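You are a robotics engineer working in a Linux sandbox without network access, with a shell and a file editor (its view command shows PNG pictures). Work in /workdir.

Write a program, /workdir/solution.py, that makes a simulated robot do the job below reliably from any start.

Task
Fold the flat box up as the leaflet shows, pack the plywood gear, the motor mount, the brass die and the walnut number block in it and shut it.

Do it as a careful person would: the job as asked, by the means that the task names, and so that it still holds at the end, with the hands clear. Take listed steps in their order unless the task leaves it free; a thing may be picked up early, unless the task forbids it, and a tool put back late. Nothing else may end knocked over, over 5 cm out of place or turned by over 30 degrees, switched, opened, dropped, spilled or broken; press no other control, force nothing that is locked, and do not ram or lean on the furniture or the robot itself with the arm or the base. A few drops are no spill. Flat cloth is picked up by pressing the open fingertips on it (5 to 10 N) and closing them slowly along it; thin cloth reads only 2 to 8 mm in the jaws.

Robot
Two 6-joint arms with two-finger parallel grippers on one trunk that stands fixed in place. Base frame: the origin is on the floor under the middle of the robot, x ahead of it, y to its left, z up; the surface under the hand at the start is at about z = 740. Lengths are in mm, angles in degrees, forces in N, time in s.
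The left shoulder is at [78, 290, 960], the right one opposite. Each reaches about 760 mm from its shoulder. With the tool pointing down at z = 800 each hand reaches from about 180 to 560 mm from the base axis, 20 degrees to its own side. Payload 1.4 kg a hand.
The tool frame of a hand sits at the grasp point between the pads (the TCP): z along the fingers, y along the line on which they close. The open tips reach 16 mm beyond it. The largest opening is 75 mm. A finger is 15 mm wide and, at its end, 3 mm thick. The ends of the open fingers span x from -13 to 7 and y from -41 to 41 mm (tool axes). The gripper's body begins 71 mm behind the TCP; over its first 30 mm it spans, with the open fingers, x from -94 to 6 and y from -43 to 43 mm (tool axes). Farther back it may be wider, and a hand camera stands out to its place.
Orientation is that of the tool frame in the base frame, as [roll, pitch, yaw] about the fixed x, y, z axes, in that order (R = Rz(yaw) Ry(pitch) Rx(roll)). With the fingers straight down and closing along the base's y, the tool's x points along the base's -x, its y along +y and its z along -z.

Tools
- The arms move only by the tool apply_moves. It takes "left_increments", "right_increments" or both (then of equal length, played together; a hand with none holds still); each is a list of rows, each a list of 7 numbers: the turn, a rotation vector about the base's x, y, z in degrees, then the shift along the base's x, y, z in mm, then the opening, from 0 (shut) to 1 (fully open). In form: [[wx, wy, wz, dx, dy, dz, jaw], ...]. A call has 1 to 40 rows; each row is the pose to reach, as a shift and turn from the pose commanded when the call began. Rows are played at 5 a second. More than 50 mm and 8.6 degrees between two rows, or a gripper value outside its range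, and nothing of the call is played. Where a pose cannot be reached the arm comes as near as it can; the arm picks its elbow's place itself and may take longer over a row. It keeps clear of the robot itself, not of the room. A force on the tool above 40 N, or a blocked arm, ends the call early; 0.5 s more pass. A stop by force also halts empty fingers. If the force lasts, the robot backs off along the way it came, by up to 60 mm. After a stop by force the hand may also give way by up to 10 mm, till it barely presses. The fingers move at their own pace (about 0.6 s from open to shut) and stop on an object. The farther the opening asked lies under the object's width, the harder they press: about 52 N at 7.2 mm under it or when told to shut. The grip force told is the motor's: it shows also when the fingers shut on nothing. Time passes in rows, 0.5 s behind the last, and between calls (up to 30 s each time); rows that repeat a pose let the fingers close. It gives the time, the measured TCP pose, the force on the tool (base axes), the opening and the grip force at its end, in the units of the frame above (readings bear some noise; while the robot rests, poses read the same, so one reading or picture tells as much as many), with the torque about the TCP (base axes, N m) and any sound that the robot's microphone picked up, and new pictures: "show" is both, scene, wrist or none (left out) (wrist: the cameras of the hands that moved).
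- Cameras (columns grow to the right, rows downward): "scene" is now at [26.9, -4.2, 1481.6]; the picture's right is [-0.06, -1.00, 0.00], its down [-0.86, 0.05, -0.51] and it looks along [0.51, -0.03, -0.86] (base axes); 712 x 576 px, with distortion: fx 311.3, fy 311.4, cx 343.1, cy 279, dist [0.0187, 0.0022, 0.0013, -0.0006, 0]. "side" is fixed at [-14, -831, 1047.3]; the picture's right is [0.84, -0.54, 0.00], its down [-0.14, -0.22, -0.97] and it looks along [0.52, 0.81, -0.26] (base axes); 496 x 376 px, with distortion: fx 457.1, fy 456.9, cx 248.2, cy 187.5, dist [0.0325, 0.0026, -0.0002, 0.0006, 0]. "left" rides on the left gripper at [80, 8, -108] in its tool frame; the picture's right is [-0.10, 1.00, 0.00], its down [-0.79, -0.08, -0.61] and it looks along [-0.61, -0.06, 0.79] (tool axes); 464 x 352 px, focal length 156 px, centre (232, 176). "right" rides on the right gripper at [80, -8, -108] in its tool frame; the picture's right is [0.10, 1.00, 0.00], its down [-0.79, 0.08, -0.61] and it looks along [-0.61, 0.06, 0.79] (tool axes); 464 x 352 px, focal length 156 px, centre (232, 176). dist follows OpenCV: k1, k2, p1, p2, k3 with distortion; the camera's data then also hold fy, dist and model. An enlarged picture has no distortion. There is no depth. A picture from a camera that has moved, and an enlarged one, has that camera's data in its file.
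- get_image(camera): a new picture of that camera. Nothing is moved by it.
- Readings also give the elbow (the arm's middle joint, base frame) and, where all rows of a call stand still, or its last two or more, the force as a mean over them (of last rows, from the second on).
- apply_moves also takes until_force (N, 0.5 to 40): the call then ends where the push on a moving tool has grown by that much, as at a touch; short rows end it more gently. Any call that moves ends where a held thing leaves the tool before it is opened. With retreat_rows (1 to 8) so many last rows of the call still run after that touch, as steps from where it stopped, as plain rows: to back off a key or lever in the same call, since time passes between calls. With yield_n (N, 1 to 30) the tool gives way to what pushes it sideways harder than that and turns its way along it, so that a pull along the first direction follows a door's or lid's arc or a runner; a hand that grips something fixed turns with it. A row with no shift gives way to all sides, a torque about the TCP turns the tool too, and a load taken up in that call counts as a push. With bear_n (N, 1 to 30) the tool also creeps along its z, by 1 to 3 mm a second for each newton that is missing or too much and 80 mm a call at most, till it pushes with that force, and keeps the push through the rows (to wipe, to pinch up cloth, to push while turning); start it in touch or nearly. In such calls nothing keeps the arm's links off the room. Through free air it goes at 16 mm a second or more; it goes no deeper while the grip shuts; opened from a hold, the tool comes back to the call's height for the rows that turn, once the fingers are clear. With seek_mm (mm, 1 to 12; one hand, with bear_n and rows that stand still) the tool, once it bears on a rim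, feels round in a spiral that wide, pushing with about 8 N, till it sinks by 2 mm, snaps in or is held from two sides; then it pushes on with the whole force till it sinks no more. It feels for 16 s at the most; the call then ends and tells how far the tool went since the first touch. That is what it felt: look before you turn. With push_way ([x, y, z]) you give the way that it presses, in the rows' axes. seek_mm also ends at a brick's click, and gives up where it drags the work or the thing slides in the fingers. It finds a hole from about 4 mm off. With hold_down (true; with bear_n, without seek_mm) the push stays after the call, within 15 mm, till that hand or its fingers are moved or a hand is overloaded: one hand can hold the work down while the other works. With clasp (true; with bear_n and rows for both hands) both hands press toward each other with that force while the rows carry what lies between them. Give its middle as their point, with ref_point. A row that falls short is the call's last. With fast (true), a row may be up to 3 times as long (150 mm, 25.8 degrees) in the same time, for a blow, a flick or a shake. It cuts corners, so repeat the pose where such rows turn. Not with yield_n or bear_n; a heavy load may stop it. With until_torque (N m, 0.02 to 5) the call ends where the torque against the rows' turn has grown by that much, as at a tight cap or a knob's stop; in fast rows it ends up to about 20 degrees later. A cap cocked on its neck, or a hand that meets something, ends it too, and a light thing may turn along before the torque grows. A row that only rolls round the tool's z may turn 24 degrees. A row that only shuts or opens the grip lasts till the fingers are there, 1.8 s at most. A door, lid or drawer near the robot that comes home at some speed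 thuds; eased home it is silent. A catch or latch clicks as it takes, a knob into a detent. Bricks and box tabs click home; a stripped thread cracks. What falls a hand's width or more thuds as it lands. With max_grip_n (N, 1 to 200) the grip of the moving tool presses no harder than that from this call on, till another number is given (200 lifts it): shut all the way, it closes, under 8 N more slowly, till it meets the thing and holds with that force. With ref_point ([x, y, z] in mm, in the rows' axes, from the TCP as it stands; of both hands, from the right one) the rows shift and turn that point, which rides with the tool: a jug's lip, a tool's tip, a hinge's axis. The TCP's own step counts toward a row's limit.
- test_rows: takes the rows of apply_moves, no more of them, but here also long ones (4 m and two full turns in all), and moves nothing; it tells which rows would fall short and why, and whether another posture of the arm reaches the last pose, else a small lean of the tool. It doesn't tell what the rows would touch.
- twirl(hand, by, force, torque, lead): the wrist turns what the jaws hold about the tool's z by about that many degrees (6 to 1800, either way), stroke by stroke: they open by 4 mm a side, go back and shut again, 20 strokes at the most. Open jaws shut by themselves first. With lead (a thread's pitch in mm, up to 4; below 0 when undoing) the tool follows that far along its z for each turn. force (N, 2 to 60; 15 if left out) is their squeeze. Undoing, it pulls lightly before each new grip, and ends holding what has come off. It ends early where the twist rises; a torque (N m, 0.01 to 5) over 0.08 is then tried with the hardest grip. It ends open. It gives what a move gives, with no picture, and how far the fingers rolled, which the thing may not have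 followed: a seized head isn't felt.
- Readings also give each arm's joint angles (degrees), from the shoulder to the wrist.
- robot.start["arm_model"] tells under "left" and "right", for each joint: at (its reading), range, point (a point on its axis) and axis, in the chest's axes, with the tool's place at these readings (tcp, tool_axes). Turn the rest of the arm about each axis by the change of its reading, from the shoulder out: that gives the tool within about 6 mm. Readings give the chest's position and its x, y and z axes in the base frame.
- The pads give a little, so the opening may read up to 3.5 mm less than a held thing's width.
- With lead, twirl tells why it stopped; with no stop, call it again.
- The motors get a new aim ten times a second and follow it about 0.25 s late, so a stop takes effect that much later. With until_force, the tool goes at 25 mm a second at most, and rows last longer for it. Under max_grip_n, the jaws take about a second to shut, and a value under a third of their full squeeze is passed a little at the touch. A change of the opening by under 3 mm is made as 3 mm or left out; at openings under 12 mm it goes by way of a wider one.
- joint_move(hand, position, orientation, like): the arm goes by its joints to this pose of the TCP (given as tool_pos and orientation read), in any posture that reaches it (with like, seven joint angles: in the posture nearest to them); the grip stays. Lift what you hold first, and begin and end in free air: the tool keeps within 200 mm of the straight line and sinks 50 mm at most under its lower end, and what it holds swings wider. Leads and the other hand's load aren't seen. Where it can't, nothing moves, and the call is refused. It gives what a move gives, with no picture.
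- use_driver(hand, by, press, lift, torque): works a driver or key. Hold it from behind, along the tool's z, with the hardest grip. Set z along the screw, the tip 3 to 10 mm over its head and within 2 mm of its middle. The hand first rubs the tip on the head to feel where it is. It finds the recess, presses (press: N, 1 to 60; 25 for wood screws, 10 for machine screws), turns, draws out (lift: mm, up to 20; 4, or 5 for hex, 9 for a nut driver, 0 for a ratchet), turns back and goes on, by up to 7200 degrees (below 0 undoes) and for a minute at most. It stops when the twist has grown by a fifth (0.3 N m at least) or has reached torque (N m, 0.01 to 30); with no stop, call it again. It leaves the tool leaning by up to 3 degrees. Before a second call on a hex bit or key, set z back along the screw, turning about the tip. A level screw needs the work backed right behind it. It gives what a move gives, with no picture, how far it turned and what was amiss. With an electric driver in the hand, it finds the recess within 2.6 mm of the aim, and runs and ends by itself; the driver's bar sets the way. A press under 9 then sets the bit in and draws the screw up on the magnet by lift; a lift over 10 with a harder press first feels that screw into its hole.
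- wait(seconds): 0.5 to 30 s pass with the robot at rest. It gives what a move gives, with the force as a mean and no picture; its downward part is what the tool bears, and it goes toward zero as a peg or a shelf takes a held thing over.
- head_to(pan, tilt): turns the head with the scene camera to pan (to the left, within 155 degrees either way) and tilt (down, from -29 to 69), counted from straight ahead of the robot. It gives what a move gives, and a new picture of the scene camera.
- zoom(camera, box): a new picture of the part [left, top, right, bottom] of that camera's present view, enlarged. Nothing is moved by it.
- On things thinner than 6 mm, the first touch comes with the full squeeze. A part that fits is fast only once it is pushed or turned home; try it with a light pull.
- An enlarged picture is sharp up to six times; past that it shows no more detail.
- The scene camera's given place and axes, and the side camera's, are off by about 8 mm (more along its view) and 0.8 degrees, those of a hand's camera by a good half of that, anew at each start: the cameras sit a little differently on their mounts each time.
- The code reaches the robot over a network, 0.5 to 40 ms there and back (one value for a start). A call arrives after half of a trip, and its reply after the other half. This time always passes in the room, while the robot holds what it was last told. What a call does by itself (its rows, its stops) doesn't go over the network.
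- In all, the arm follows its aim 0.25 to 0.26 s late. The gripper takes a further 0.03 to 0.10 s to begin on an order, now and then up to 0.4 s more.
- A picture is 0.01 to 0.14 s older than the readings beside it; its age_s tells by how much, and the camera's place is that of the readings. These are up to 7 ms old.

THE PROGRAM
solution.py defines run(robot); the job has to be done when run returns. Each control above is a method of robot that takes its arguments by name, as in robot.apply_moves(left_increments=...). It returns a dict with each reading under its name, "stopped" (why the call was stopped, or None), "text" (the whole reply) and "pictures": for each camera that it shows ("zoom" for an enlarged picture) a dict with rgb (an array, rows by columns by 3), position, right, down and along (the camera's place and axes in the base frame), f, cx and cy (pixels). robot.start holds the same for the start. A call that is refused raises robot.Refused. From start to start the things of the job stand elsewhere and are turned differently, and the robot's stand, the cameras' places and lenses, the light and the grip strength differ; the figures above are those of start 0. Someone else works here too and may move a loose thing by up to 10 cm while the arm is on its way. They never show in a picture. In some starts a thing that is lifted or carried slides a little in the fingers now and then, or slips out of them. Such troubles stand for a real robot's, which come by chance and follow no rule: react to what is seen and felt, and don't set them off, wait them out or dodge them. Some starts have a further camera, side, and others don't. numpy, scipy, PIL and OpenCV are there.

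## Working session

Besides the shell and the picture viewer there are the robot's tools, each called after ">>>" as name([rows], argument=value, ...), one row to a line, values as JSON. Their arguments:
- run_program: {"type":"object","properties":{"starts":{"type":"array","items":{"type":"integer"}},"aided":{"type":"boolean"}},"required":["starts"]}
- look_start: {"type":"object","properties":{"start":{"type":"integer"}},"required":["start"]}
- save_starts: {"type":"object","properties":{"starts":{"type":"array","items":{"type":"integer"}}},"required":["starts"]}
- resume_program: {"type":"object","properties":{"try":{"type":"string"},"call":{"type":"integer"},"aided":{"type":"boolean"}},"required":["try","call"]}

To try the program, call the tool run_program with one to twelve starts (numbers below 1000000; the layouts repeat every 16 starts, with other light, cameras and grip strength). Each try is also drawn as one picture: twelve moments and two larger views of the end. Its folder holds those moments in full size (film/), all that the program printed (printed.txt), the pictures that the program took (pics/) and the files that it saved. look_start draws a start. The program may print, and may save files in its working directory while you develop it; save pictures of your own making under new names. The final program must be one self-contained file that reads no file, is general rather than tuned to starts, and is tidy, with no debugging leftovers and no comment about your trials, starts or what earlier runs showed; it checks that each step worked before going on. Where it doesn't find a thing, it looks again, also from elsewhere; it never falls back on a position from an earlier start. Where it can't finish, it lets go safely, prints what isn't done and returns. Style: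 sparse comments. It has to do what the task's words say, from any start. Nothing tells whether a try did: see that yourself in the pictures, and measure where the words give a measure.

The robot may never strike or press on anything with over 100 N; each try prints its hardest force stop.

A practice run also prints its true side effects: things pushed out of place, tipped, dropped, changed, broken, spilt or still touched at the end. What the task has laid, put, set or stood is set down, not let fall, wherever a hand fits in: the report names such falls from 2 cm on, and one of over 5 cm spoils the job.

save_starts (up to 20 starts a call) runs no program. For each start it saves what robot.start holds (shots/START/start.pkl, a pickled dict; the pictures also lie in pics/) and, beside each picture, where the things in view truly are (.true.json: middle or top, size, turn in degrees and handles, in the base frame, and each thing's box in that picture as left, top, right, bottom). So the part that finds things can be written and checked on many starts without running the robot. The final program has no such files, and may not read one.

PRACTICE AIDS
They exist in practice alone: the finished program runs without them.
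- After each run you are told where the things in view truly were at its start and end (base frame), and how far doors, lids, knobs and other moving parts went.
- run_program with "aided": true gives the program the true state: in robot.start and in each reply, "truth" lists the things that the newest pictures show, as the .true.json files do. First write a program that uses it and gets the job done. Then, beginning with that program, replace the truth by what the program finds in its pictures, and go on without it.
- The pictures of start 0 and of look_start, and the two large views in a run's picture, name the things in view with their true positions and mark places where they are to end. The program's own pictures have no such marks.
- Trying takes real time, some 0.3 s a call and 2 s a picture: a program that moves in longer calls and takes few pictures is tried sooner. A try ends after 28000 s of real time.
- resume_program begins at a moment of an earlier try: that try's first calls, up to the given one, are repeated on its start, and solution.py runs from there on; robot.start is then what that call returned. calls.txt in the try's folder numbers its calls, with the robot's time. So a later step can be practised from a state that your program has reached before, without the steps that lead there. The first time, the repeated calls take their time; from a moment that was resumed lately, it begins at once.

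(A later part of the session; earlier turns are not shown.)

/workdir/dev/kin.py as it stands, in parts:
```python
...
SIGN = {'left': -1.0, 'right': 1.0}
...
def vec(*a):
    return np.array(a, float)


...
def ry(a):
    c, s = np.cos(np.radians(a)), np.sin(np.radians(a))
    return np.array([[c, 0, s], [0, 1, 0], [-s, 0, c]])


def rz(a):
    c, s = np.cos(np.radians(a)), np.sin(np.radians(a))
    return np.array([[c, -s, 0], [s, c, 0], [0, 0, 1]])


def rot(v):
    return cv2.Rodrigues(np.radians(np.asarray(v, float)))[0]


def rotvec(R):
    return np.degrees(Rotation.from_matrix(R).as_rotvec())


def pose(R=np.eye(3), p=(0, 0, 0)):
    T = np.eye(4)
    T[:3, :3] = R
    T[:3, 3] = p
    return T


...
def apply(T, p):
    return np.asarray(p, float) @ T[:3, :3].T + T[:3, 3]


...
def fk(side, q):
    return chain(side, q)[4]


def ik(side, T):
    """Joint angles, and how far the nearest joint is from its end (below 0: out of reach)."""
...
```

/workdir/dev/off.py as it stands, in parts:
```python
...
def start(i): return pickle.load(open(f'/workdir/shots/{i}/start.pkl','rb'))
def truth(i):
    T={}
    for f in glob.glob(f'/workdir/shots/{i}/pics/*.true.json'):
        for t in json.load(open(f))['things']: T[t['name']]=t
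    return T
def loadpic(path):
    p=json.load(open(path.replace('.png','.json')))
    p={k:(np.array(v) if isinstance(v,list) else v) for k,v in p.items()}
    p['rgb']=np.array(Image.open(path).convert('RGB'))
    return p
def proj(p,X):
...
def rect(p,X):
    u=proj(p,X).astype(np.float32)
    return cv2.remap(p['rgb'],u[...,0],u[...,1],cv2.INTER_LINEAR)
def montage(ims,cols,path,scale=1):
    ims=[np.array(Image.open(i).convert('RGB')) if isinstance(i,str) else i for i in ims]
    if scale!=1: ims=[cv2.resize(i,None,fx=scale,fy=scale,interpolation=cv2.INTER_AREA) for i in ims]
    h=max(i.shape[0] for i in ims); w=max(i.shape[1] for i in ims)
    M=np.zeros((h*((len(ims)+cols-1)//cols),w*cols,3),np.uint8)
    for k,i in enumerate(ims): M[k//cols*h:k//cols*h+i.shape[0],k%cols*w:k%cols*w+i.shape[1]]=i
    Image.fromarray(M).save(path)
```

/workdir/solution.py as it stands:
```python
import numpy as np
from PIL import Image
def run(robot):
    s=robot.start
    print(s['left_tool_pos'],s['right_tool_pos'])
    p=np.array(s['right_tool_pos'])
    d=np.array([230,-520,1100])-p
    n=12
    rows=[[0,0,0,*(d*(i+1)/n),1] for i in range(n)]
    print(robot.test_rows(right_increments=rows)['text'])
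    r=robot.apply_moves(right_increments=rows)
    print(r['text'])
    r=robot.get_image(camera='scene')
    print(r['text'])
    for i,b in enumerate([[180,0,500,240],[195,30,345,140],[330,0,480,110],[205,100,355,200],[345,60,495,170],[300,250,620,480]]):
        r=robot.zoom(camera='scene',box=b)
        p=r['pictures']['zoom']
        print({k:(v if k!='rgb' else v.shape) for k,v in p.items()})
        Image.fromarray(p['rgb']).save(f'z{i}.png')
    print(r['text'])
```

View /tmp/a.png

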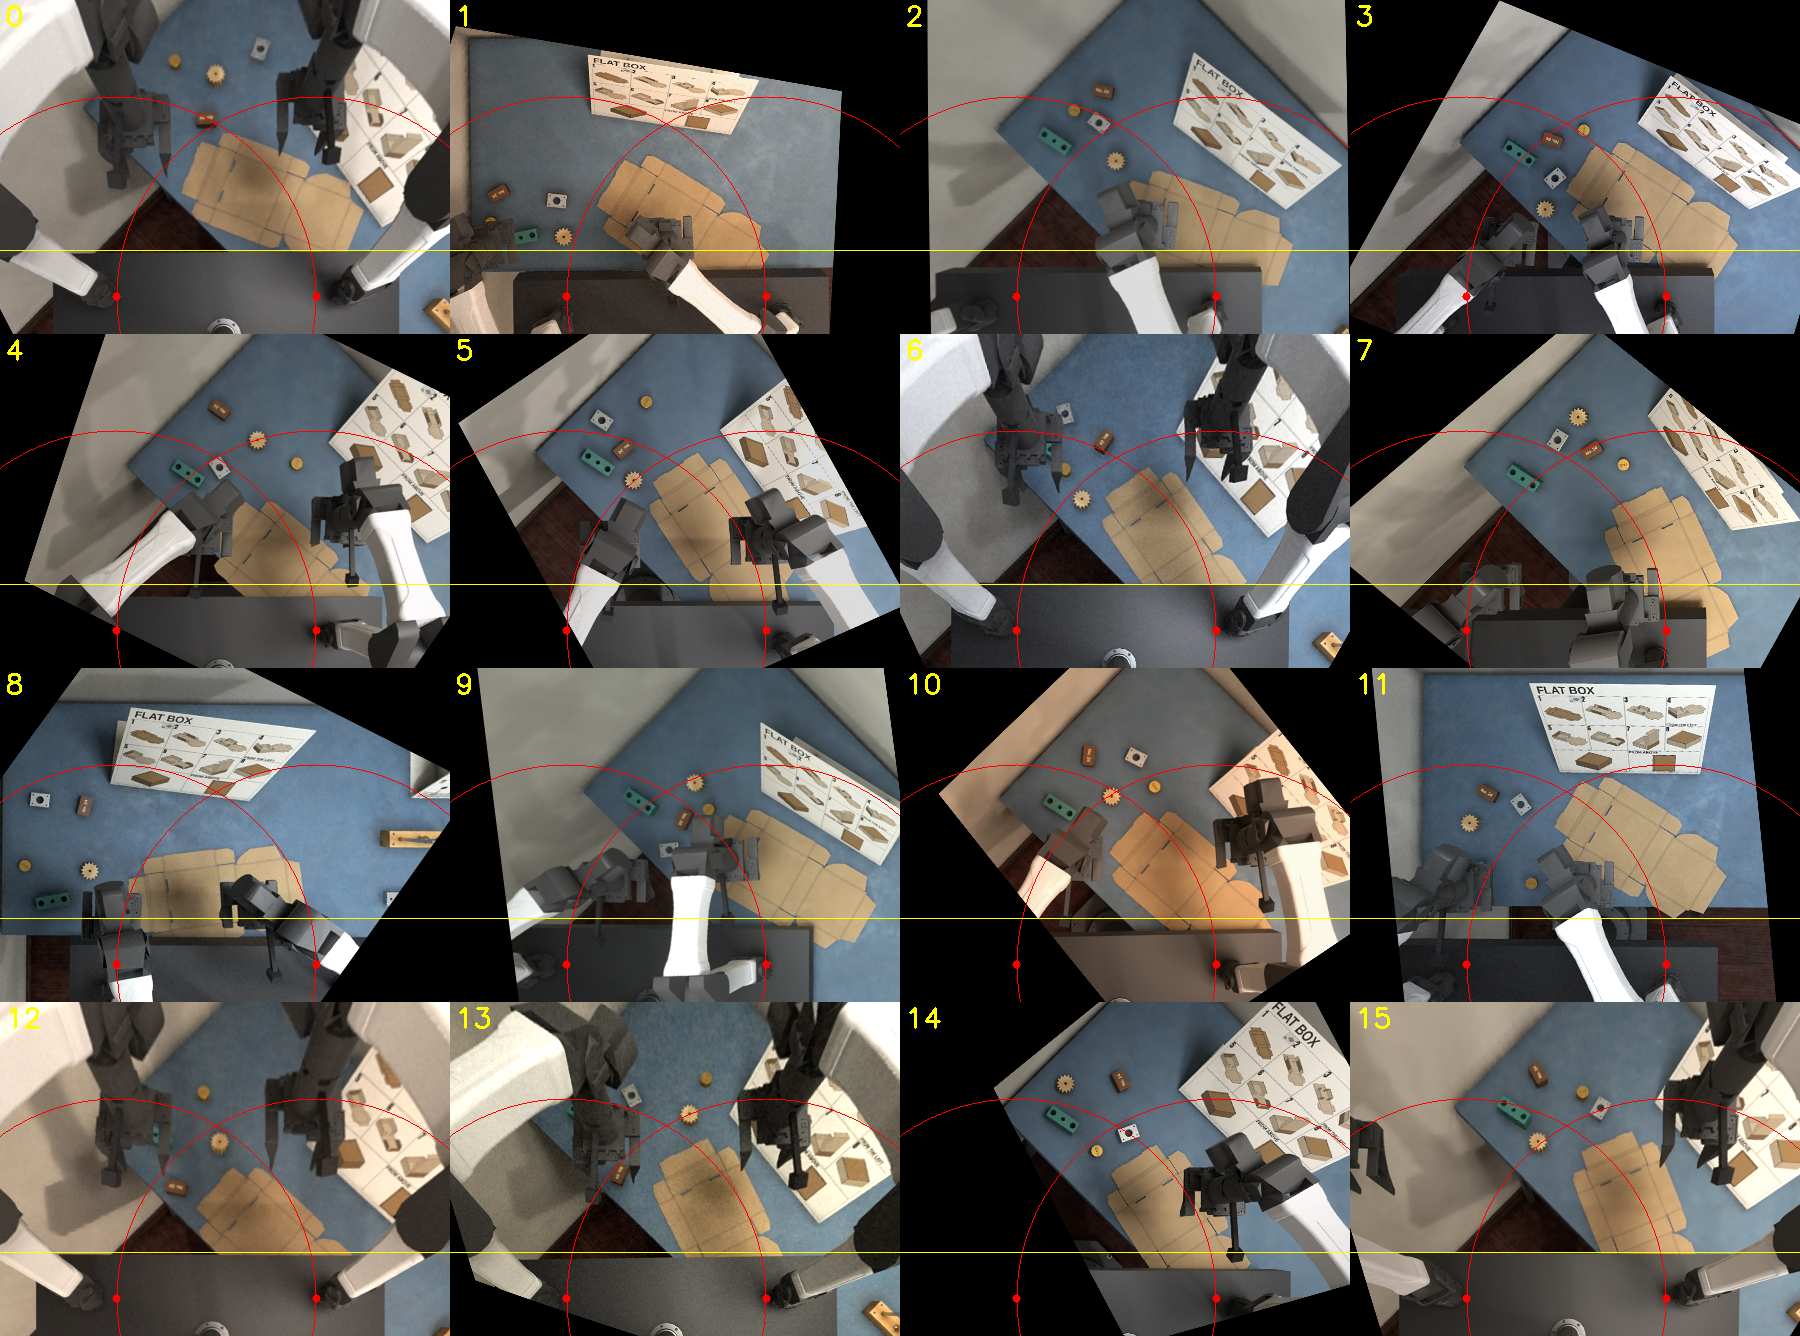

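```bash
cd /workdir/dev; cat > h0.py <<'EOF'

import pickle
LOG=[]
def reading(r,side):
    return pose(Rotation.from_euler('xyz',r[side+'_orientation'],degrees=True).as_matrix(),r[side+'_tool_pos'])
def blend(A,B,t):
    return pose(rot(rotvec(B[:3,:3]@A[:3,:3].T)*t)@A[:3,:3],A[:3,3]*(1-t)+B[:3,3]*t)
class Dev:
    def __init__(s,robot,cmd=None,jaw=None):
        s.robot=robot; s.r=robot.start
        s.cmd=cmd or {k:reading(s.r,k) for k in SIGN}; s.jaw=jaw or {k:1.0 for k in SIGN}; s.n=0
    def note(s,tag,r):
        LOG.append(dict(tag=tag,wall=time.time(),cmd={k:v.copy() for k,v in s.cmd.items()},jaw=dict(s.jaw),r={k:v for k,v in r.items() if k!='pictures'}))
        pickle.dump(LOG,open('log.pkl','wb'))
    def rows(s,side,path,jaw):
        C=s.cmd[side]
        return [[*map(float,rotvec(T[:3,:3]@C[:3,:3].T)),*map(float,T[:3,3]-C[:3,3]),float(jaw)] for T in path]
    def play(s,tag,paths,**kw):
        n=max(len(p) for p in paths.values())
        paths={k:list(p)+[p[-1]]*(n-len(p)) for k,p in paths.items()}
        for a in range(0,n,40):
            args={k+'_increments':s.rows(k,p[a:a+40],s.jaw[k]) for k,p in paths.items()}
            s.r=s.robot.apply_moves(**args,**kw)
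            for k,p in paths.items(): s.cmd[k]=p[a:a+40][-1]
            s.note(tag,s.r)
            if s.r['stopped']: break
        return s.r
    def line(s,side,T,mm=40,deg=7,A=None):
        A=s.cmd[side] if A is None else A
        n=int(max(1,np.ceil(np.linalg.norm(T[:3,3]-A[:3,3])/mm),np.ceil(np.linalg.norm(rotvec(T[:3,:3]@A[:3,:3].T))/deg)))
        return [blend(A,T,(i+1)/n) for i in range(n)]
    def jline(s,side,T):
        a,b=ik(side,s.cmd[side])[0],ik(side,T)[0]
        n=int(max(2,np.abs(a-b).max()/4+1))
        return [fk(side,a+(b-a)*(i+1)/n) for i in range(n)]
    def go(s,tag='',mm=40,deg=7,j=False,**kw):
        return s.play(tag,{k:(s.jline(k,kw[k]) if j else s.line(k,kw[k],mm,deg)) for k in SIGN if k in kw},**{k:v for k,v in kw.items() if k not in SIGN})
    def zoom(s,cam,X,half):
        p=s.robot.start['pictures'][cam]
        d=np.asarray(X)-p['position']; z=d@p['along']; u=p['f']*(d@p['right'])/z+p['cx']; v=p['f']*(d@p['down'])/z+p['cy']; h=half*p['f']/z
        H,W=p['rgb'].shape[:2]
        r=s.robot.zoom(camera=cam,box=[int(max(0,u-h)),int(max(0,v-h*H/W)),int(min(W,u+h)),int(min(H,v+h*H/W))]); s.note('zoom '+cam,r); return r
DOWN=ry(180)
EOF
cat > e1.py <<'EOF'
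def run(robot):
    d=Dev(robot)
    d.note('start',robot.start)
    d.go('away',j=True,right=pose(rz(-60)@DOWN,[250,-620,950]),left=pose(DOWN,[330,300,950]))
    c=vec(455,-164,742); u=rz(59)[:,0]
    d.zoom('scene',c+u*70,200); d.zoom('scene',c-u*190,200)
    for i,(R,p) in enumerate([(DOWN,[350,-250,860]),(rz(60)@DOWN,[350,-250,860]),(rz(-30)@DOWN,[350,-250,860])]):
        d.go('pose',j=True,right=pose(R,p))
        d.zoom('side',vec(*p)+vec(0,0,90),190)
        d.zoom('side',vec(*p)+vec(0,0,25),85)
        if i==0:
            d.note('img',robot.get_image(camera='right'))
            d.note('img',robot.zoom(camera='right',box=[152,130,312,290]))
            d.jaw['right']=0; d.go('shut',right=d.cmd['right'])
            d.note('img',robot.zoom(camera='right',box=[152,130,312,290]))
            d.jaw['right']=1
    d.jaw['right']=0; d.go('shut',right=d.cmd['right'])
    d.zoom('side',vec(*p)+vec(0,0,25),85)
    for dz in [-5,-5,5,5,5,-5]:
        d.go('dz',right=pose(p=[0,0,dz])@d.cmd['right'])
    for dx in [-5,-5,5,5,5,-5]:
        d.go('dx',right=pose(p=[dx,0,0])@d.cmd['right'])
    for dx in [-5,-5,5,5,5,-5]:
        d.go('dy',right=pose(p=[0,dx,0])@d.cmd['right'])
    d.note('wait',robot.wait(seconds=5))
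EOF
cat kin.py h0.py e1.py > ../solution.py
cat > showlog.py <<'EOF'
import sys,pickle,glob
from kin import *
np.set_printoptions(suppress=True,precision=1,linewidth=200)
def rundir(a): return glob.glob(f'/workdir/runs/{int(a):03d}_*')[0]
def reading(r,side):
    return pose(Rotation.from_euler('xyz',r[side+'_orientation'],degrees=True).as_matrix(),r[side+'_tool_pos'])
if __name__=='__main__':
    L=pickle.load(open(rundir(sys.argv[1])+'/log.pkl','rb'))
    sides=sys.argv[2].split(',')
    for i,e in enumerate(L):
        r=e['r']; s=f"{i} {e['tag']} w{e['wall']-L[0]['wall']:.0f} t{r.get('t')}"
        for k in sides:
            if k+'_tool_pos' in r:
                M=reading(r,k);C=e['cmd'][k]
                s+=f" {k[0]} {M[:3,3]} err {M[:3,3]-C[:3,3]} {rotvec(M[:3,:3]@C[:3,:3].T)} F {r[k+'_contact_force']} w {r[k+'_gripper_width']}"
        if r.get('stopped'): s+=' STOP '+r['stopped']
        print(s)
EOF
```

```text
(no output)
```

>>> run_program(starts=[11])

```text
start 11: the program ran to its end; ended at 38 s after 37 calls; force stops 0; side effects: none; picture: runs/004_start11/film.png
truly, at the start (base frame, mm): flat box middle [455.0, -164.0, 741.0], turned 149.0 degrees; plywood gear middle [494.0, 286.0, 749.0], turned -112.0 degrees; flat box inside top [454.0, -166.0, 743.0], turned 149.0 degrees; motor mount middle [550.0, 135.0, 748.0], turned -143.0 degrees; brass die middle [316.0, 102.0, 748.0], turned 78.0 degrees; walnut number block middle [585.0, 235.0, 749.0], turned -119.0 degrees; flat box right side middle [359.0, -106.0, 741.0], turned to 0.0 degrees (shut 90.0, open 0.0); flat box right back ear middle [303.0, -197.0, 741.0], turned to 0.0 degrees (shut 90.0, open 0.0); flat box right front ear middle [415.0, -14.0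, 741.0], turned to -0.0 degrees (shut 90.0, open 0.0); flat box back wall middle [399.0, -256.0, 741.0], turned to -0.0 degrees (shut 90.0, open 0.0); carriage middle [355.0, 285.0, 754.0], turned -79.0 degrees; flat box right lid wing middle [257.0, -292.0, 741.0], turned to 0.0 degrees (shut 90.0, open 0.0); flat box front wall middle [511.0, -73.0, 741.0], turned to -0.0 degrees (shut 90.0, open 0.0); flat box wall top middle [526.0, -48.0, 741.0], turned to -0.0 degrees (shut 90.0, open 0.0); flat box lid middle [346.0, -343.0, 741.0], turned to 0.0 degrees (shut 90.0, open 0.0); flat box inner wall middle [541.0, -24.0, 741.0], turned to -0.0 degrees (shut 90.0, open 0.0)
truly, at the end (base frame, mm): flat box middle [455.0, -164.0, 741.0], turned 149.0 degrees; plywood gear middle [494.0, 286.0, 749.0], turned -112.0 degrees; flat box inside top [454.0, -166.0, 743.0], turned 149.0 degrees; motor mount middle [550.0, 135.0, 748.0], turned -143.0 degrees; brass die middle [316.0, 102.0, 748.0], turned 78.0 degrees; walnut number block middle [585.0, 235.0, 749.0], turned -119.0 degrees; flat box back wall middle [399.0, -256.0, 741.0], turned to -0.0 degrees (shut 90.0, open 0.0); flat box right back ear middle [303.0, -197.0, 741.0], turned to 0.0 degrees (shut 90.0, open 0.0); flat box lid middle [346.0, -343.0, 741.0], turned to 0.0 degrees (shut 90.0, open 0.0); flat box right lid wing middle [257.0, -292.0, 741.0], turned to 0.0 degrees (shut 90.0, open 0.0); flat box right side middle [359.0, -106.0, 741.0], turned to 0.0 degrees (shut 90.0, open 0.0); carriage middle [355.0, 285.0, 754.0], turned -79.0 degrees; flat box left back ear middle [495.0, -314.0, 741.0], turned to 0.0 degrees (shut 90.0, open 0.0); flat box left lid wing middle [431.0, -399.0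, 741.0], turned to 0.0 degrees (shut 90.0, open 0.0); flat box lid flap middle [295.0, -426.0, 741.0], turned to 0.0 degrees (shut 90.0, open 0.0); flat box left side middle [550.0, -223.0, 741.0], turned to 0.0 degrees (shut 90.0, open 0.0)
truly, parts that move: flat box right side turns from 90 (shut) to 0 (open) degrees: 0 at the start, 0 to 0 on the way, 0 at the end; flat box right back ear turns from 90 (shut) to 0 (open) degrees: 0 at the start, 0 to 0 on the way, 0 at the end; flat box right front ear turns from 90 (shut) to 0 (open) degrees: -0 at the start, -0 to -0 on the way, -0 at the end; flat box back wall turns from 90 (shut) to 0 (open) degrees: -0 at the start, -0 to -0 on the way, -0 at the end; flat box right lid wing turns from 90 (shut) to 0 (open) degrees: 0 at the start, 0 to 0 on the way, 0 at the end; flat box front wall turns from 90 (shut) to 0 (open) degrees: -0 at the start, -0 to -0 on the way, -0 at the end; flat box wall top turns from 90 (shut) to 0 (open) degrees: -0 at the start, -0 to -0 on the way, -0 at the end; flat box lid turns from 90 (shut) to 0 (open) degrees: 0 at the start, 0 to 0 on the way, 0 at the end
```

```bash
cd /workdir/dev; ls ../runs; ls ../runs/004*/pics | grep png; python3 showlog.py 4 right
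```

```text
002_start14
003_start14
004_start11
000_left.png
000_right.png
000_scene.png
000_side.png
003_zoom.png
004_zoom.png
006_zoom.png
007_zoom.png
008_right.png
009_zoom.png
012_zoom.png
014_zoom.png
015_zoom.png
018_zoom.png
019_zoom.png
021_zoom.png
0 start w0 t0.0 r [ 311.6 -112.   949.4] err [0. 0. 0.] [0. 0. 0.] F [0.4, 0.6, 0.5] w 75.0
1 away w6 t5.2 r [ 248.7 -618.   954.5] err [-1.3  2.   4.5] [-1.  -0.  -0.8] F [-3.3, 4.6, -2.1] w 75.0
2 zoom scene w7 tNone
3 zoom scene w8 tNone
4 pose w11 t9.3 r [ 348.4 -253.1  856.4] err [-1.6 -3.1 -3.6] [0.1 1.6 0.4] F [2.7, 1.4, -0.1] w 75.0
5 zoom side w12 tNone
6 zoom side w12 tNone
7 img w13 tNone
8 img w13 tNone
9 shut w14 t10.5 r [ 350.  -252.4  856.6] err [ 0.  -2.4 -3.4] [0.2 1.1 0.3] F [1.9, 0.6, -0.4] w 0.0
10 img w15 tNone
11 pose w19 t13.8 r [ 350.4 -250.5  855.8] err [ 0.4 -0.5 -4.2] [ 0.1  1.3 -1.9] F [2.6, -0.2, -0.2] w 74.7
12 zoom side w19 tNone
13 zoom side w20 tNone
14 pose w24 t18.4 r [ 345.  -247.7  856.4] err [-5.   2.3 -3.6] [0.1 1.2 2. ] F [-0.3, 0.1, 0.4] w 74.7
15 zoom side w25 tNone
16 zoom side w25 tNone
17 shut w26 t19.6 r [ 345.5 -248.6  856.6] err [-4.5  1.4 -3.4] [0.1 1.2 0.8] F [0.2, 0.3, -0.5] w 0.0
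18 zoom side w27 tNone
19 dz w27 t20.3 r [ 347.6 -248.1  856.1] err [-2.4  1.9  1.1] [0.2 0.7 0.7] F [-0.1, -0.2, 0.6] w 0.0
20 dz w28 t21.0 r [ 351.4 -247.9  855.4] err [1.4 2.1 5.4] [ 0.3 -0.1  0.6] F [0.1, 0.4, 1.5] w 0.0
21 dz w29 t21.7 r [ 352.1 -247.5  855.2] err [2.1 2.5 0.2] [ 0.2 -0.4  0.7] F [0.3, -0.1, 0.0] w 0.0
22 dz w30 t22.4 r [ 349.9 -247.7  855.7] err [-0.1  2.3 -4.3] [0.2 0.1 0.7] F [-0.4, -0.9, -1.6] w 0.0
23 dz w30 t23.2 r [ 345.4 -248.6  856.7] err [-4.6  1.4 -8.3] [0.1 1.2 0.6] F [-0.6, 0.8, -2.0] w 0.0
24 dz w31 t23.9 r [ 344.9 -248.8  856.8] err [-5.1  1.2 -3.2] [0.1 1.3 0.6] F [-0.6, 0.6, -0.7] w 0.0
25 dx w32 t24.6 r [ 344.9 -248.8  856.7] err [-0.1  1.2 -3.3] [0.1 1.3 0.6] F [3.4, 1.0, 0.4] w 0.0
26 dx w33 t25.3 r [ 339.9 -249.1  857. ] err [-0.1  0.9 -3. ] [0.1 1.3 0.6] F [1.9, 0.2, -0.4] w 0.0
27 dx w33 t26.0 r [ 339.8 -249.1  856.9] err [-5.2  0.9 -3.1] [0.1 1.4 0.6] F [0.2, 0.6, -0.3] w 0.0
28 dx w34 t26.8 r [ 341.7 -249.   858. ] err [-8.3  1.  -2. ] [0.1 1.2 0.6] F [-2.2, 0.3, -0.5] w 0.0
29 dx w35 t27.5 r [ 349.5 -248.6  861.1] err [-5.5  1.4  1.1] [0.2 0.2 0.6] F [-2.9, 0.1, -0.4] w 0.0
30 dx w35 t28.2 r [ 349.4 -248.5  860.8] err [-0.6  1.5  0.8] [0.2 0.2 0.6] F [0.5, 0.0, -0.5] w 0.0
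31 dy w36 t28.9 r [ 349.7 -251.9  860.7] err [-0.3  3.1  0.7] [ 0.2  0.2 -0.1] F [0.4, 0.9, 1.2] w 0.0
32 dy w37 t29.6 r [ 350.4 -256.5  860.6] err [0.4 3.5 0.6] [ 0.1  0.2 -0.4] F [-0.4, 0.1, -0.5] w 0.0
33 dy w38 t30.3 r [ 350.2 -255.1  860.6] err [ 0.2 -0.1  0.6] [ 0.2  0.1 -0.1] F [-0.1, -0.4, 0.2] w 0.0
34 dy w38 t31.1 r [ 349.5 -252.1  860.4] err [-0.5 -2.1  0.4] [0.2 0.2 0.3] F [1.0, 0.3, 0.4] w 0.0
35 dy w39 t31.8 r [ 349.2 -246.5  860.5] err [-0.8 -1.5  0.5] [0.2 0.2 0.4] F [-0.9, -0.4, 0.7] w 0.0
36 dy w40 t32.5 r [ 349.5 -247.8  860.6] err [-0.5  2.2  0.6] [ 0.2  0.2 -0. ] F [-0.6, -0.3, 0.1] w 0.0
37 wait w45 t38.0 r [ 349.4 -248.2  860.6] err [-0.6  1.8  0.6] [0.1 0.3 0. ] F [-0.1, 0.1, -0.4] w 0.0
```

```bash
cd /workdir/dev; python3 - <<'EOF'
from off import *
from kin import *
D='/workdir/runs/004_start11/pics/'
montage([D+f'{n:03d}_zoom.png' for n in [6,7,14,15,18,19,21,9,12]],3,'/tmp/a.png')
# blank
T=truth(11); 
ims=[]
B=pose(rz(59),[455,-164,743])
us=np.arange(-350,220,0.3333); vs=np.arange(160,-160,-0.3333)
V,U=np.meshgrid(vs,us,indexing='ij')
X=apply(B,np.stack([U,V,0*U],-1))
a=rect(loadpic(D+'003_zoom.png'),X); b=rect(loadpic(D+'004_zoom.png'),X)
im=np.where(((U>-80)&(a.sum(-1)>0))[...,None],a,b)
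im=np.clip(im*1.7,0,255).astype(np.uint8)
Image.fromarray(im).save('/tmp/b.png')
EOF
```

```text
(no output)
```

View /tmp/a.png

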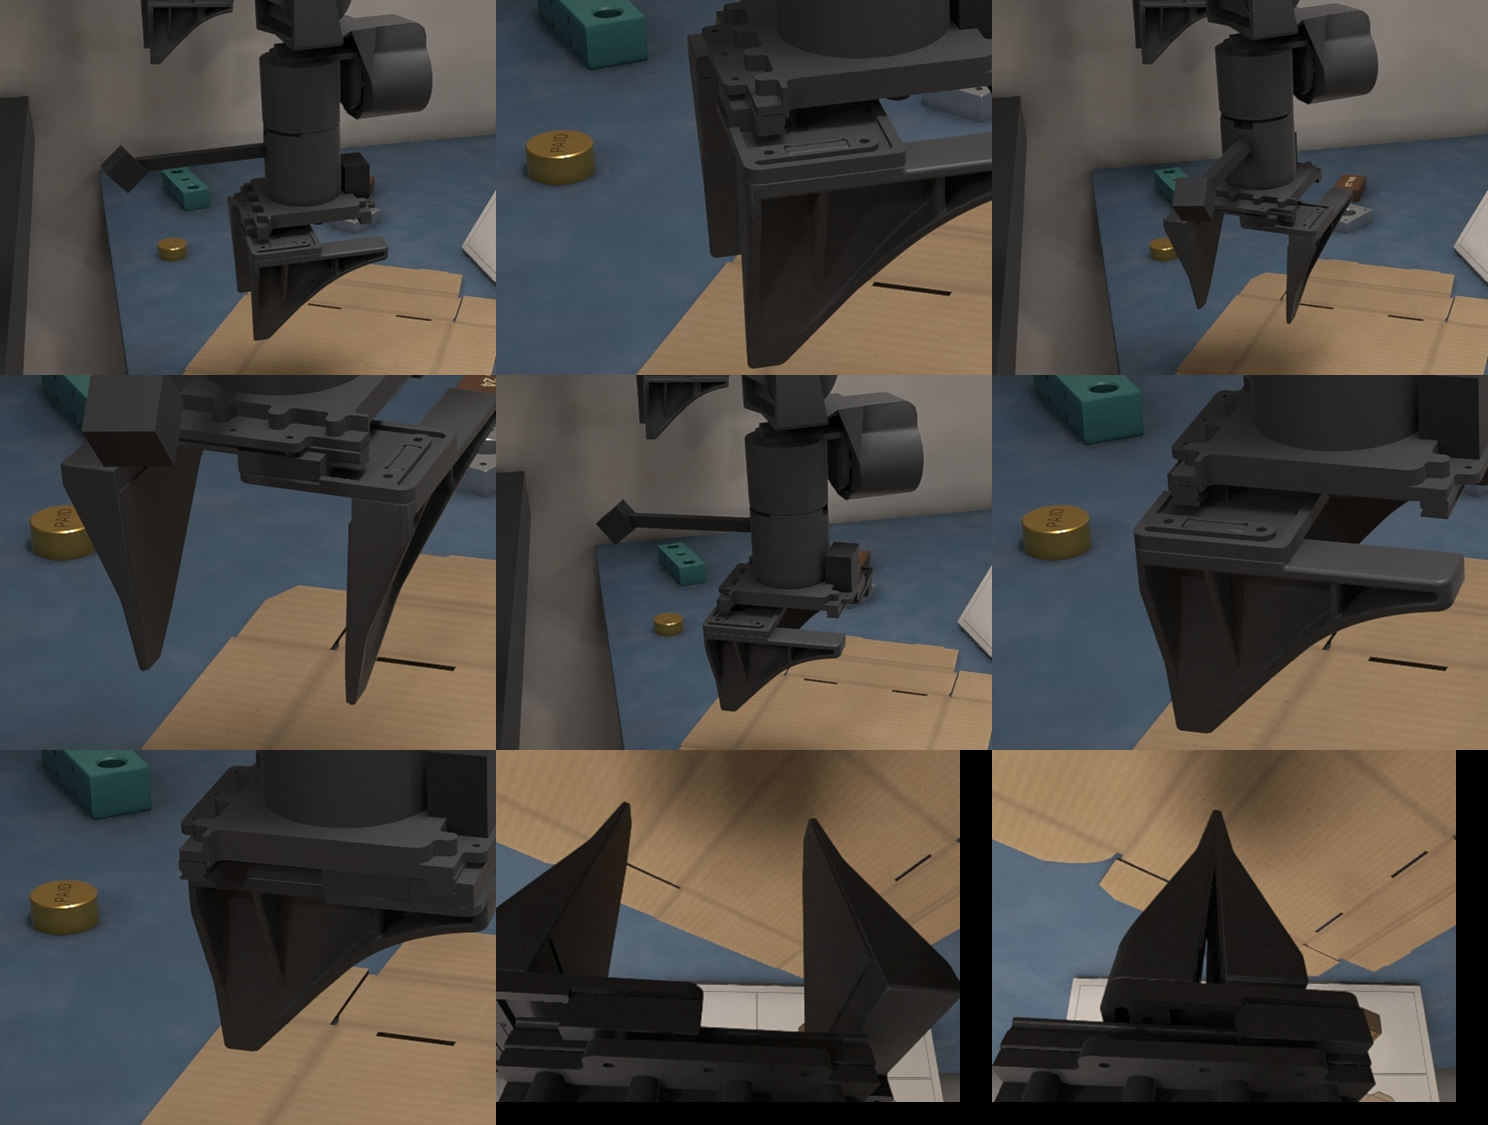

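View /tmp/b.png

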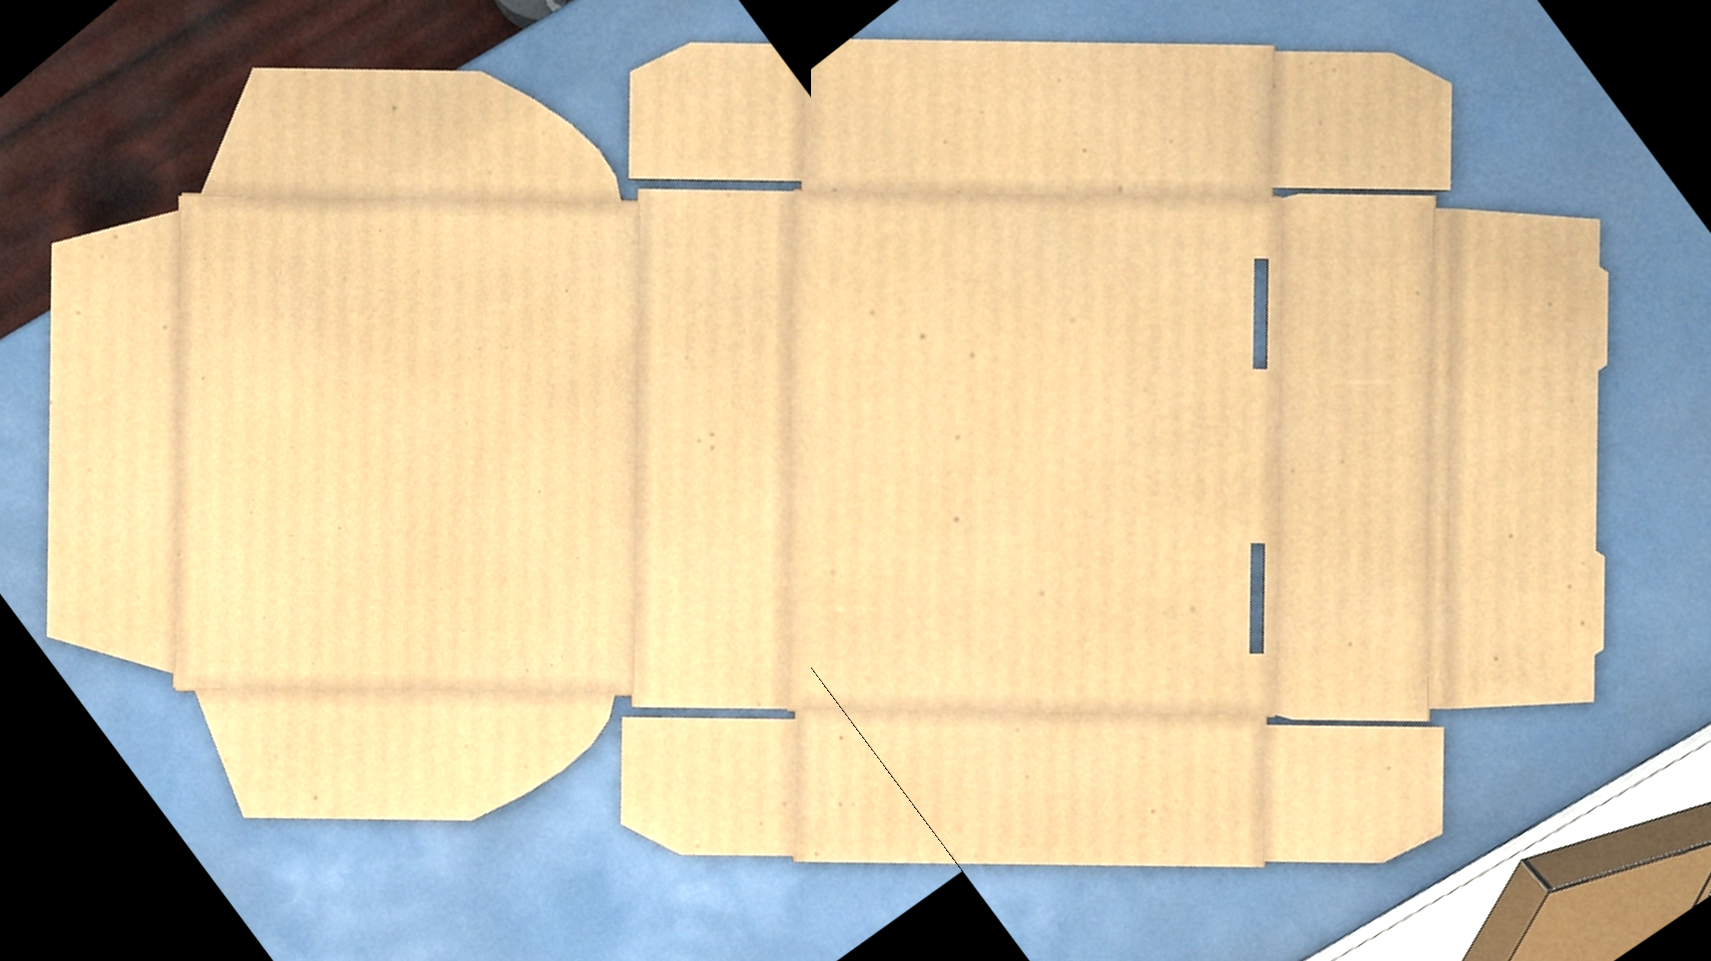

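```bash
cd /workdir/dev; python3 - <<'EOF'
from off import *
from kin import *
import itertools
def drawbox(im,p,lo,hi,T=np.eye(4),col=(255,0,0)):
    C=np.array(list(itertools.product(*zip(lo,hi))),float)
    for a,b in itertools.combinations(range(8),2):
        if (C[a]!=C[b]).sum()==1:
            u=proj(p,apply(T,np.linspace(C[a],C[b],12)))
            cv2.polylines(im,[np.int32(u*16)],False,col,1,cv2.LINE_AA,4)
ims=[]
for i,c in [(2,'scene'),(3,'scene'),(0,'scene'),(11,'side'),(0,'side'),(14,'side')]:
    p=start(i)['pictures'][c]; im=np.clip(p['rgb']*1.5,0,255).astype(np.uint8)
    drawbox(im,p,(-90,-390,840),(160,390,893))
    ims.append(im)
montage(ims,3,'/tmp/a.png',0.8)
EOF
```

```text
(no output)
```

View /tmp/a.png

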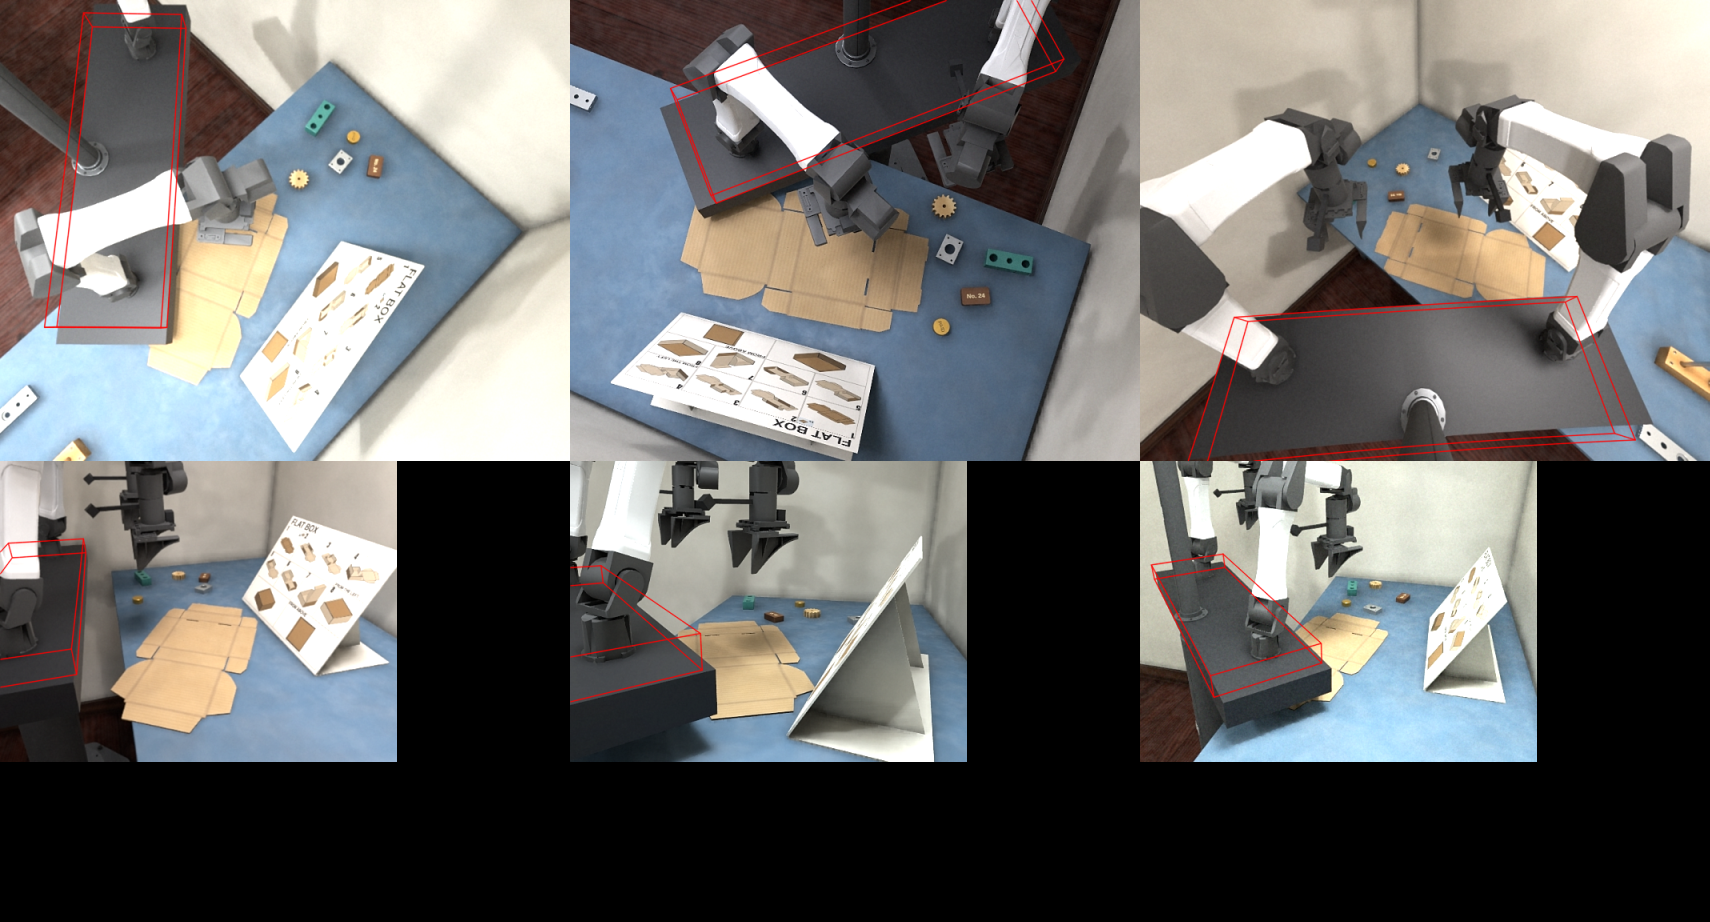

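```bash
cd /workdir/dev; python3 - <<'EOF'
from off import *
from kin import *
def tri(obs):
    P=[(start(i)['pictures'][c],np.array(u)) for i,c,u in obs]
    r=least_squares(lambda X:np.concatenate([proj(p,X[None])[0]-u for p,u in P]),[150,-400,850]); return r.x.round(),r.fun.round()
print(tri([(0,'side',(181,264)),(14,'side',(239,259)),(2,'scene',(208,430)),(3,'scene',(159,261)),(11,'side',(92,279)),(7,'scene',(138,272))]))
print(tri([(0,'side',(183,316)),(14,'side',(239,291)),(3,'scene',(166,272)),(11,'side',(97,320))]))
print(tri([(14,'side',(107,304)),(2,'scene',(71,430)),(3,'scene',(113,135)),(0,'scene',(640,529)),(7,'scene',(47,153))]))
print(start(0)['pictures']['side']['position'],start(14)['pictures']['side']['position'],start(11)['pictures']['side']['position'])
for i in range(16): p=start(i)['pictures']['side']; print(i,p['position'],p['along'],p['f'])
EOF
```

```text
(array([ 163., -423.,  846.]), array([-1.,  2., -2., -2., -0., -2.,  4.,  1.,  4., -2., -7.,  2.]))
(array([ 159., -434.,  789.]), array([-0.,  5., -1., -4., -3., -1.,  2., -4.]))
(array([ -78., -432.,  862.]), array([ -2.,  -9.,  -3.,   3.,  -4.,  -2., -14.,   4.,  -9.,   8.]))
[ -14.  -831.  1047.3] [ -209.8 -1093.7  1353.8] [ 237.5 -896.9 1195.8]
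0 [ -14.  -831.  1047.3] [ 0.5216  0.8135 -0.2572] 457.1
1 [ -10.5 -722.7 1061. ] [ 0.3966  0.8845 -0.2457] 501.3
2 [-781.2 -422.1 2256.7] [ 0.6346  0.1325 -0.7614] 501.3
3 [-2013.8 -1166.6  1963.7] [ 0.8461  0.3579 -0.395 ] 501.3
4 [ 106.7 -942.6 1262.2] [ 0.2919  0.8112 -0.5067] 407.6
5 [  31.2 -874.7 1053.3] [ 0.4274  0.8615 -0.274 ] 501.3
6 [ 110.5 -852.5 1233.3] [ 0.3234  0.8104 -0.4884] 424.9
7 [-433.6 -563.3 1271.1] [ 0.7872  0.3276 -0.5224] 429.7
8 [-157.8  302.8 2095.8] [ 0.3763 -0.0783 -0.9232] 501.3
9 [-669.6 -891.1 1415.4] [ 0.7338  0.5041 -0.4555] 501.3
10 [-1212.3  -452.8  2313.5] [ 0.7439  0.1182 -0.6578] 501.3
11 [ 237.5 -896.9 1195.8] [ 0.2478  0.8602 -0.4458] 407.6
12 [ -70.5 -838.9 1271.3] [ 0.3958  0.7653 -0.5076] 384.4
13 [  10.2 -853.7 1081.3] [ 0.4314  0.8447 -0.3167] 480.6
14 [ -209.8 -1093.7  1353.8] [ 0.4596  0.7762 -0.4316] 501.3
15 [ -199.7 -1164.8  1204.8] [ 0.497   0.8135 -0.3019] 501.3
```

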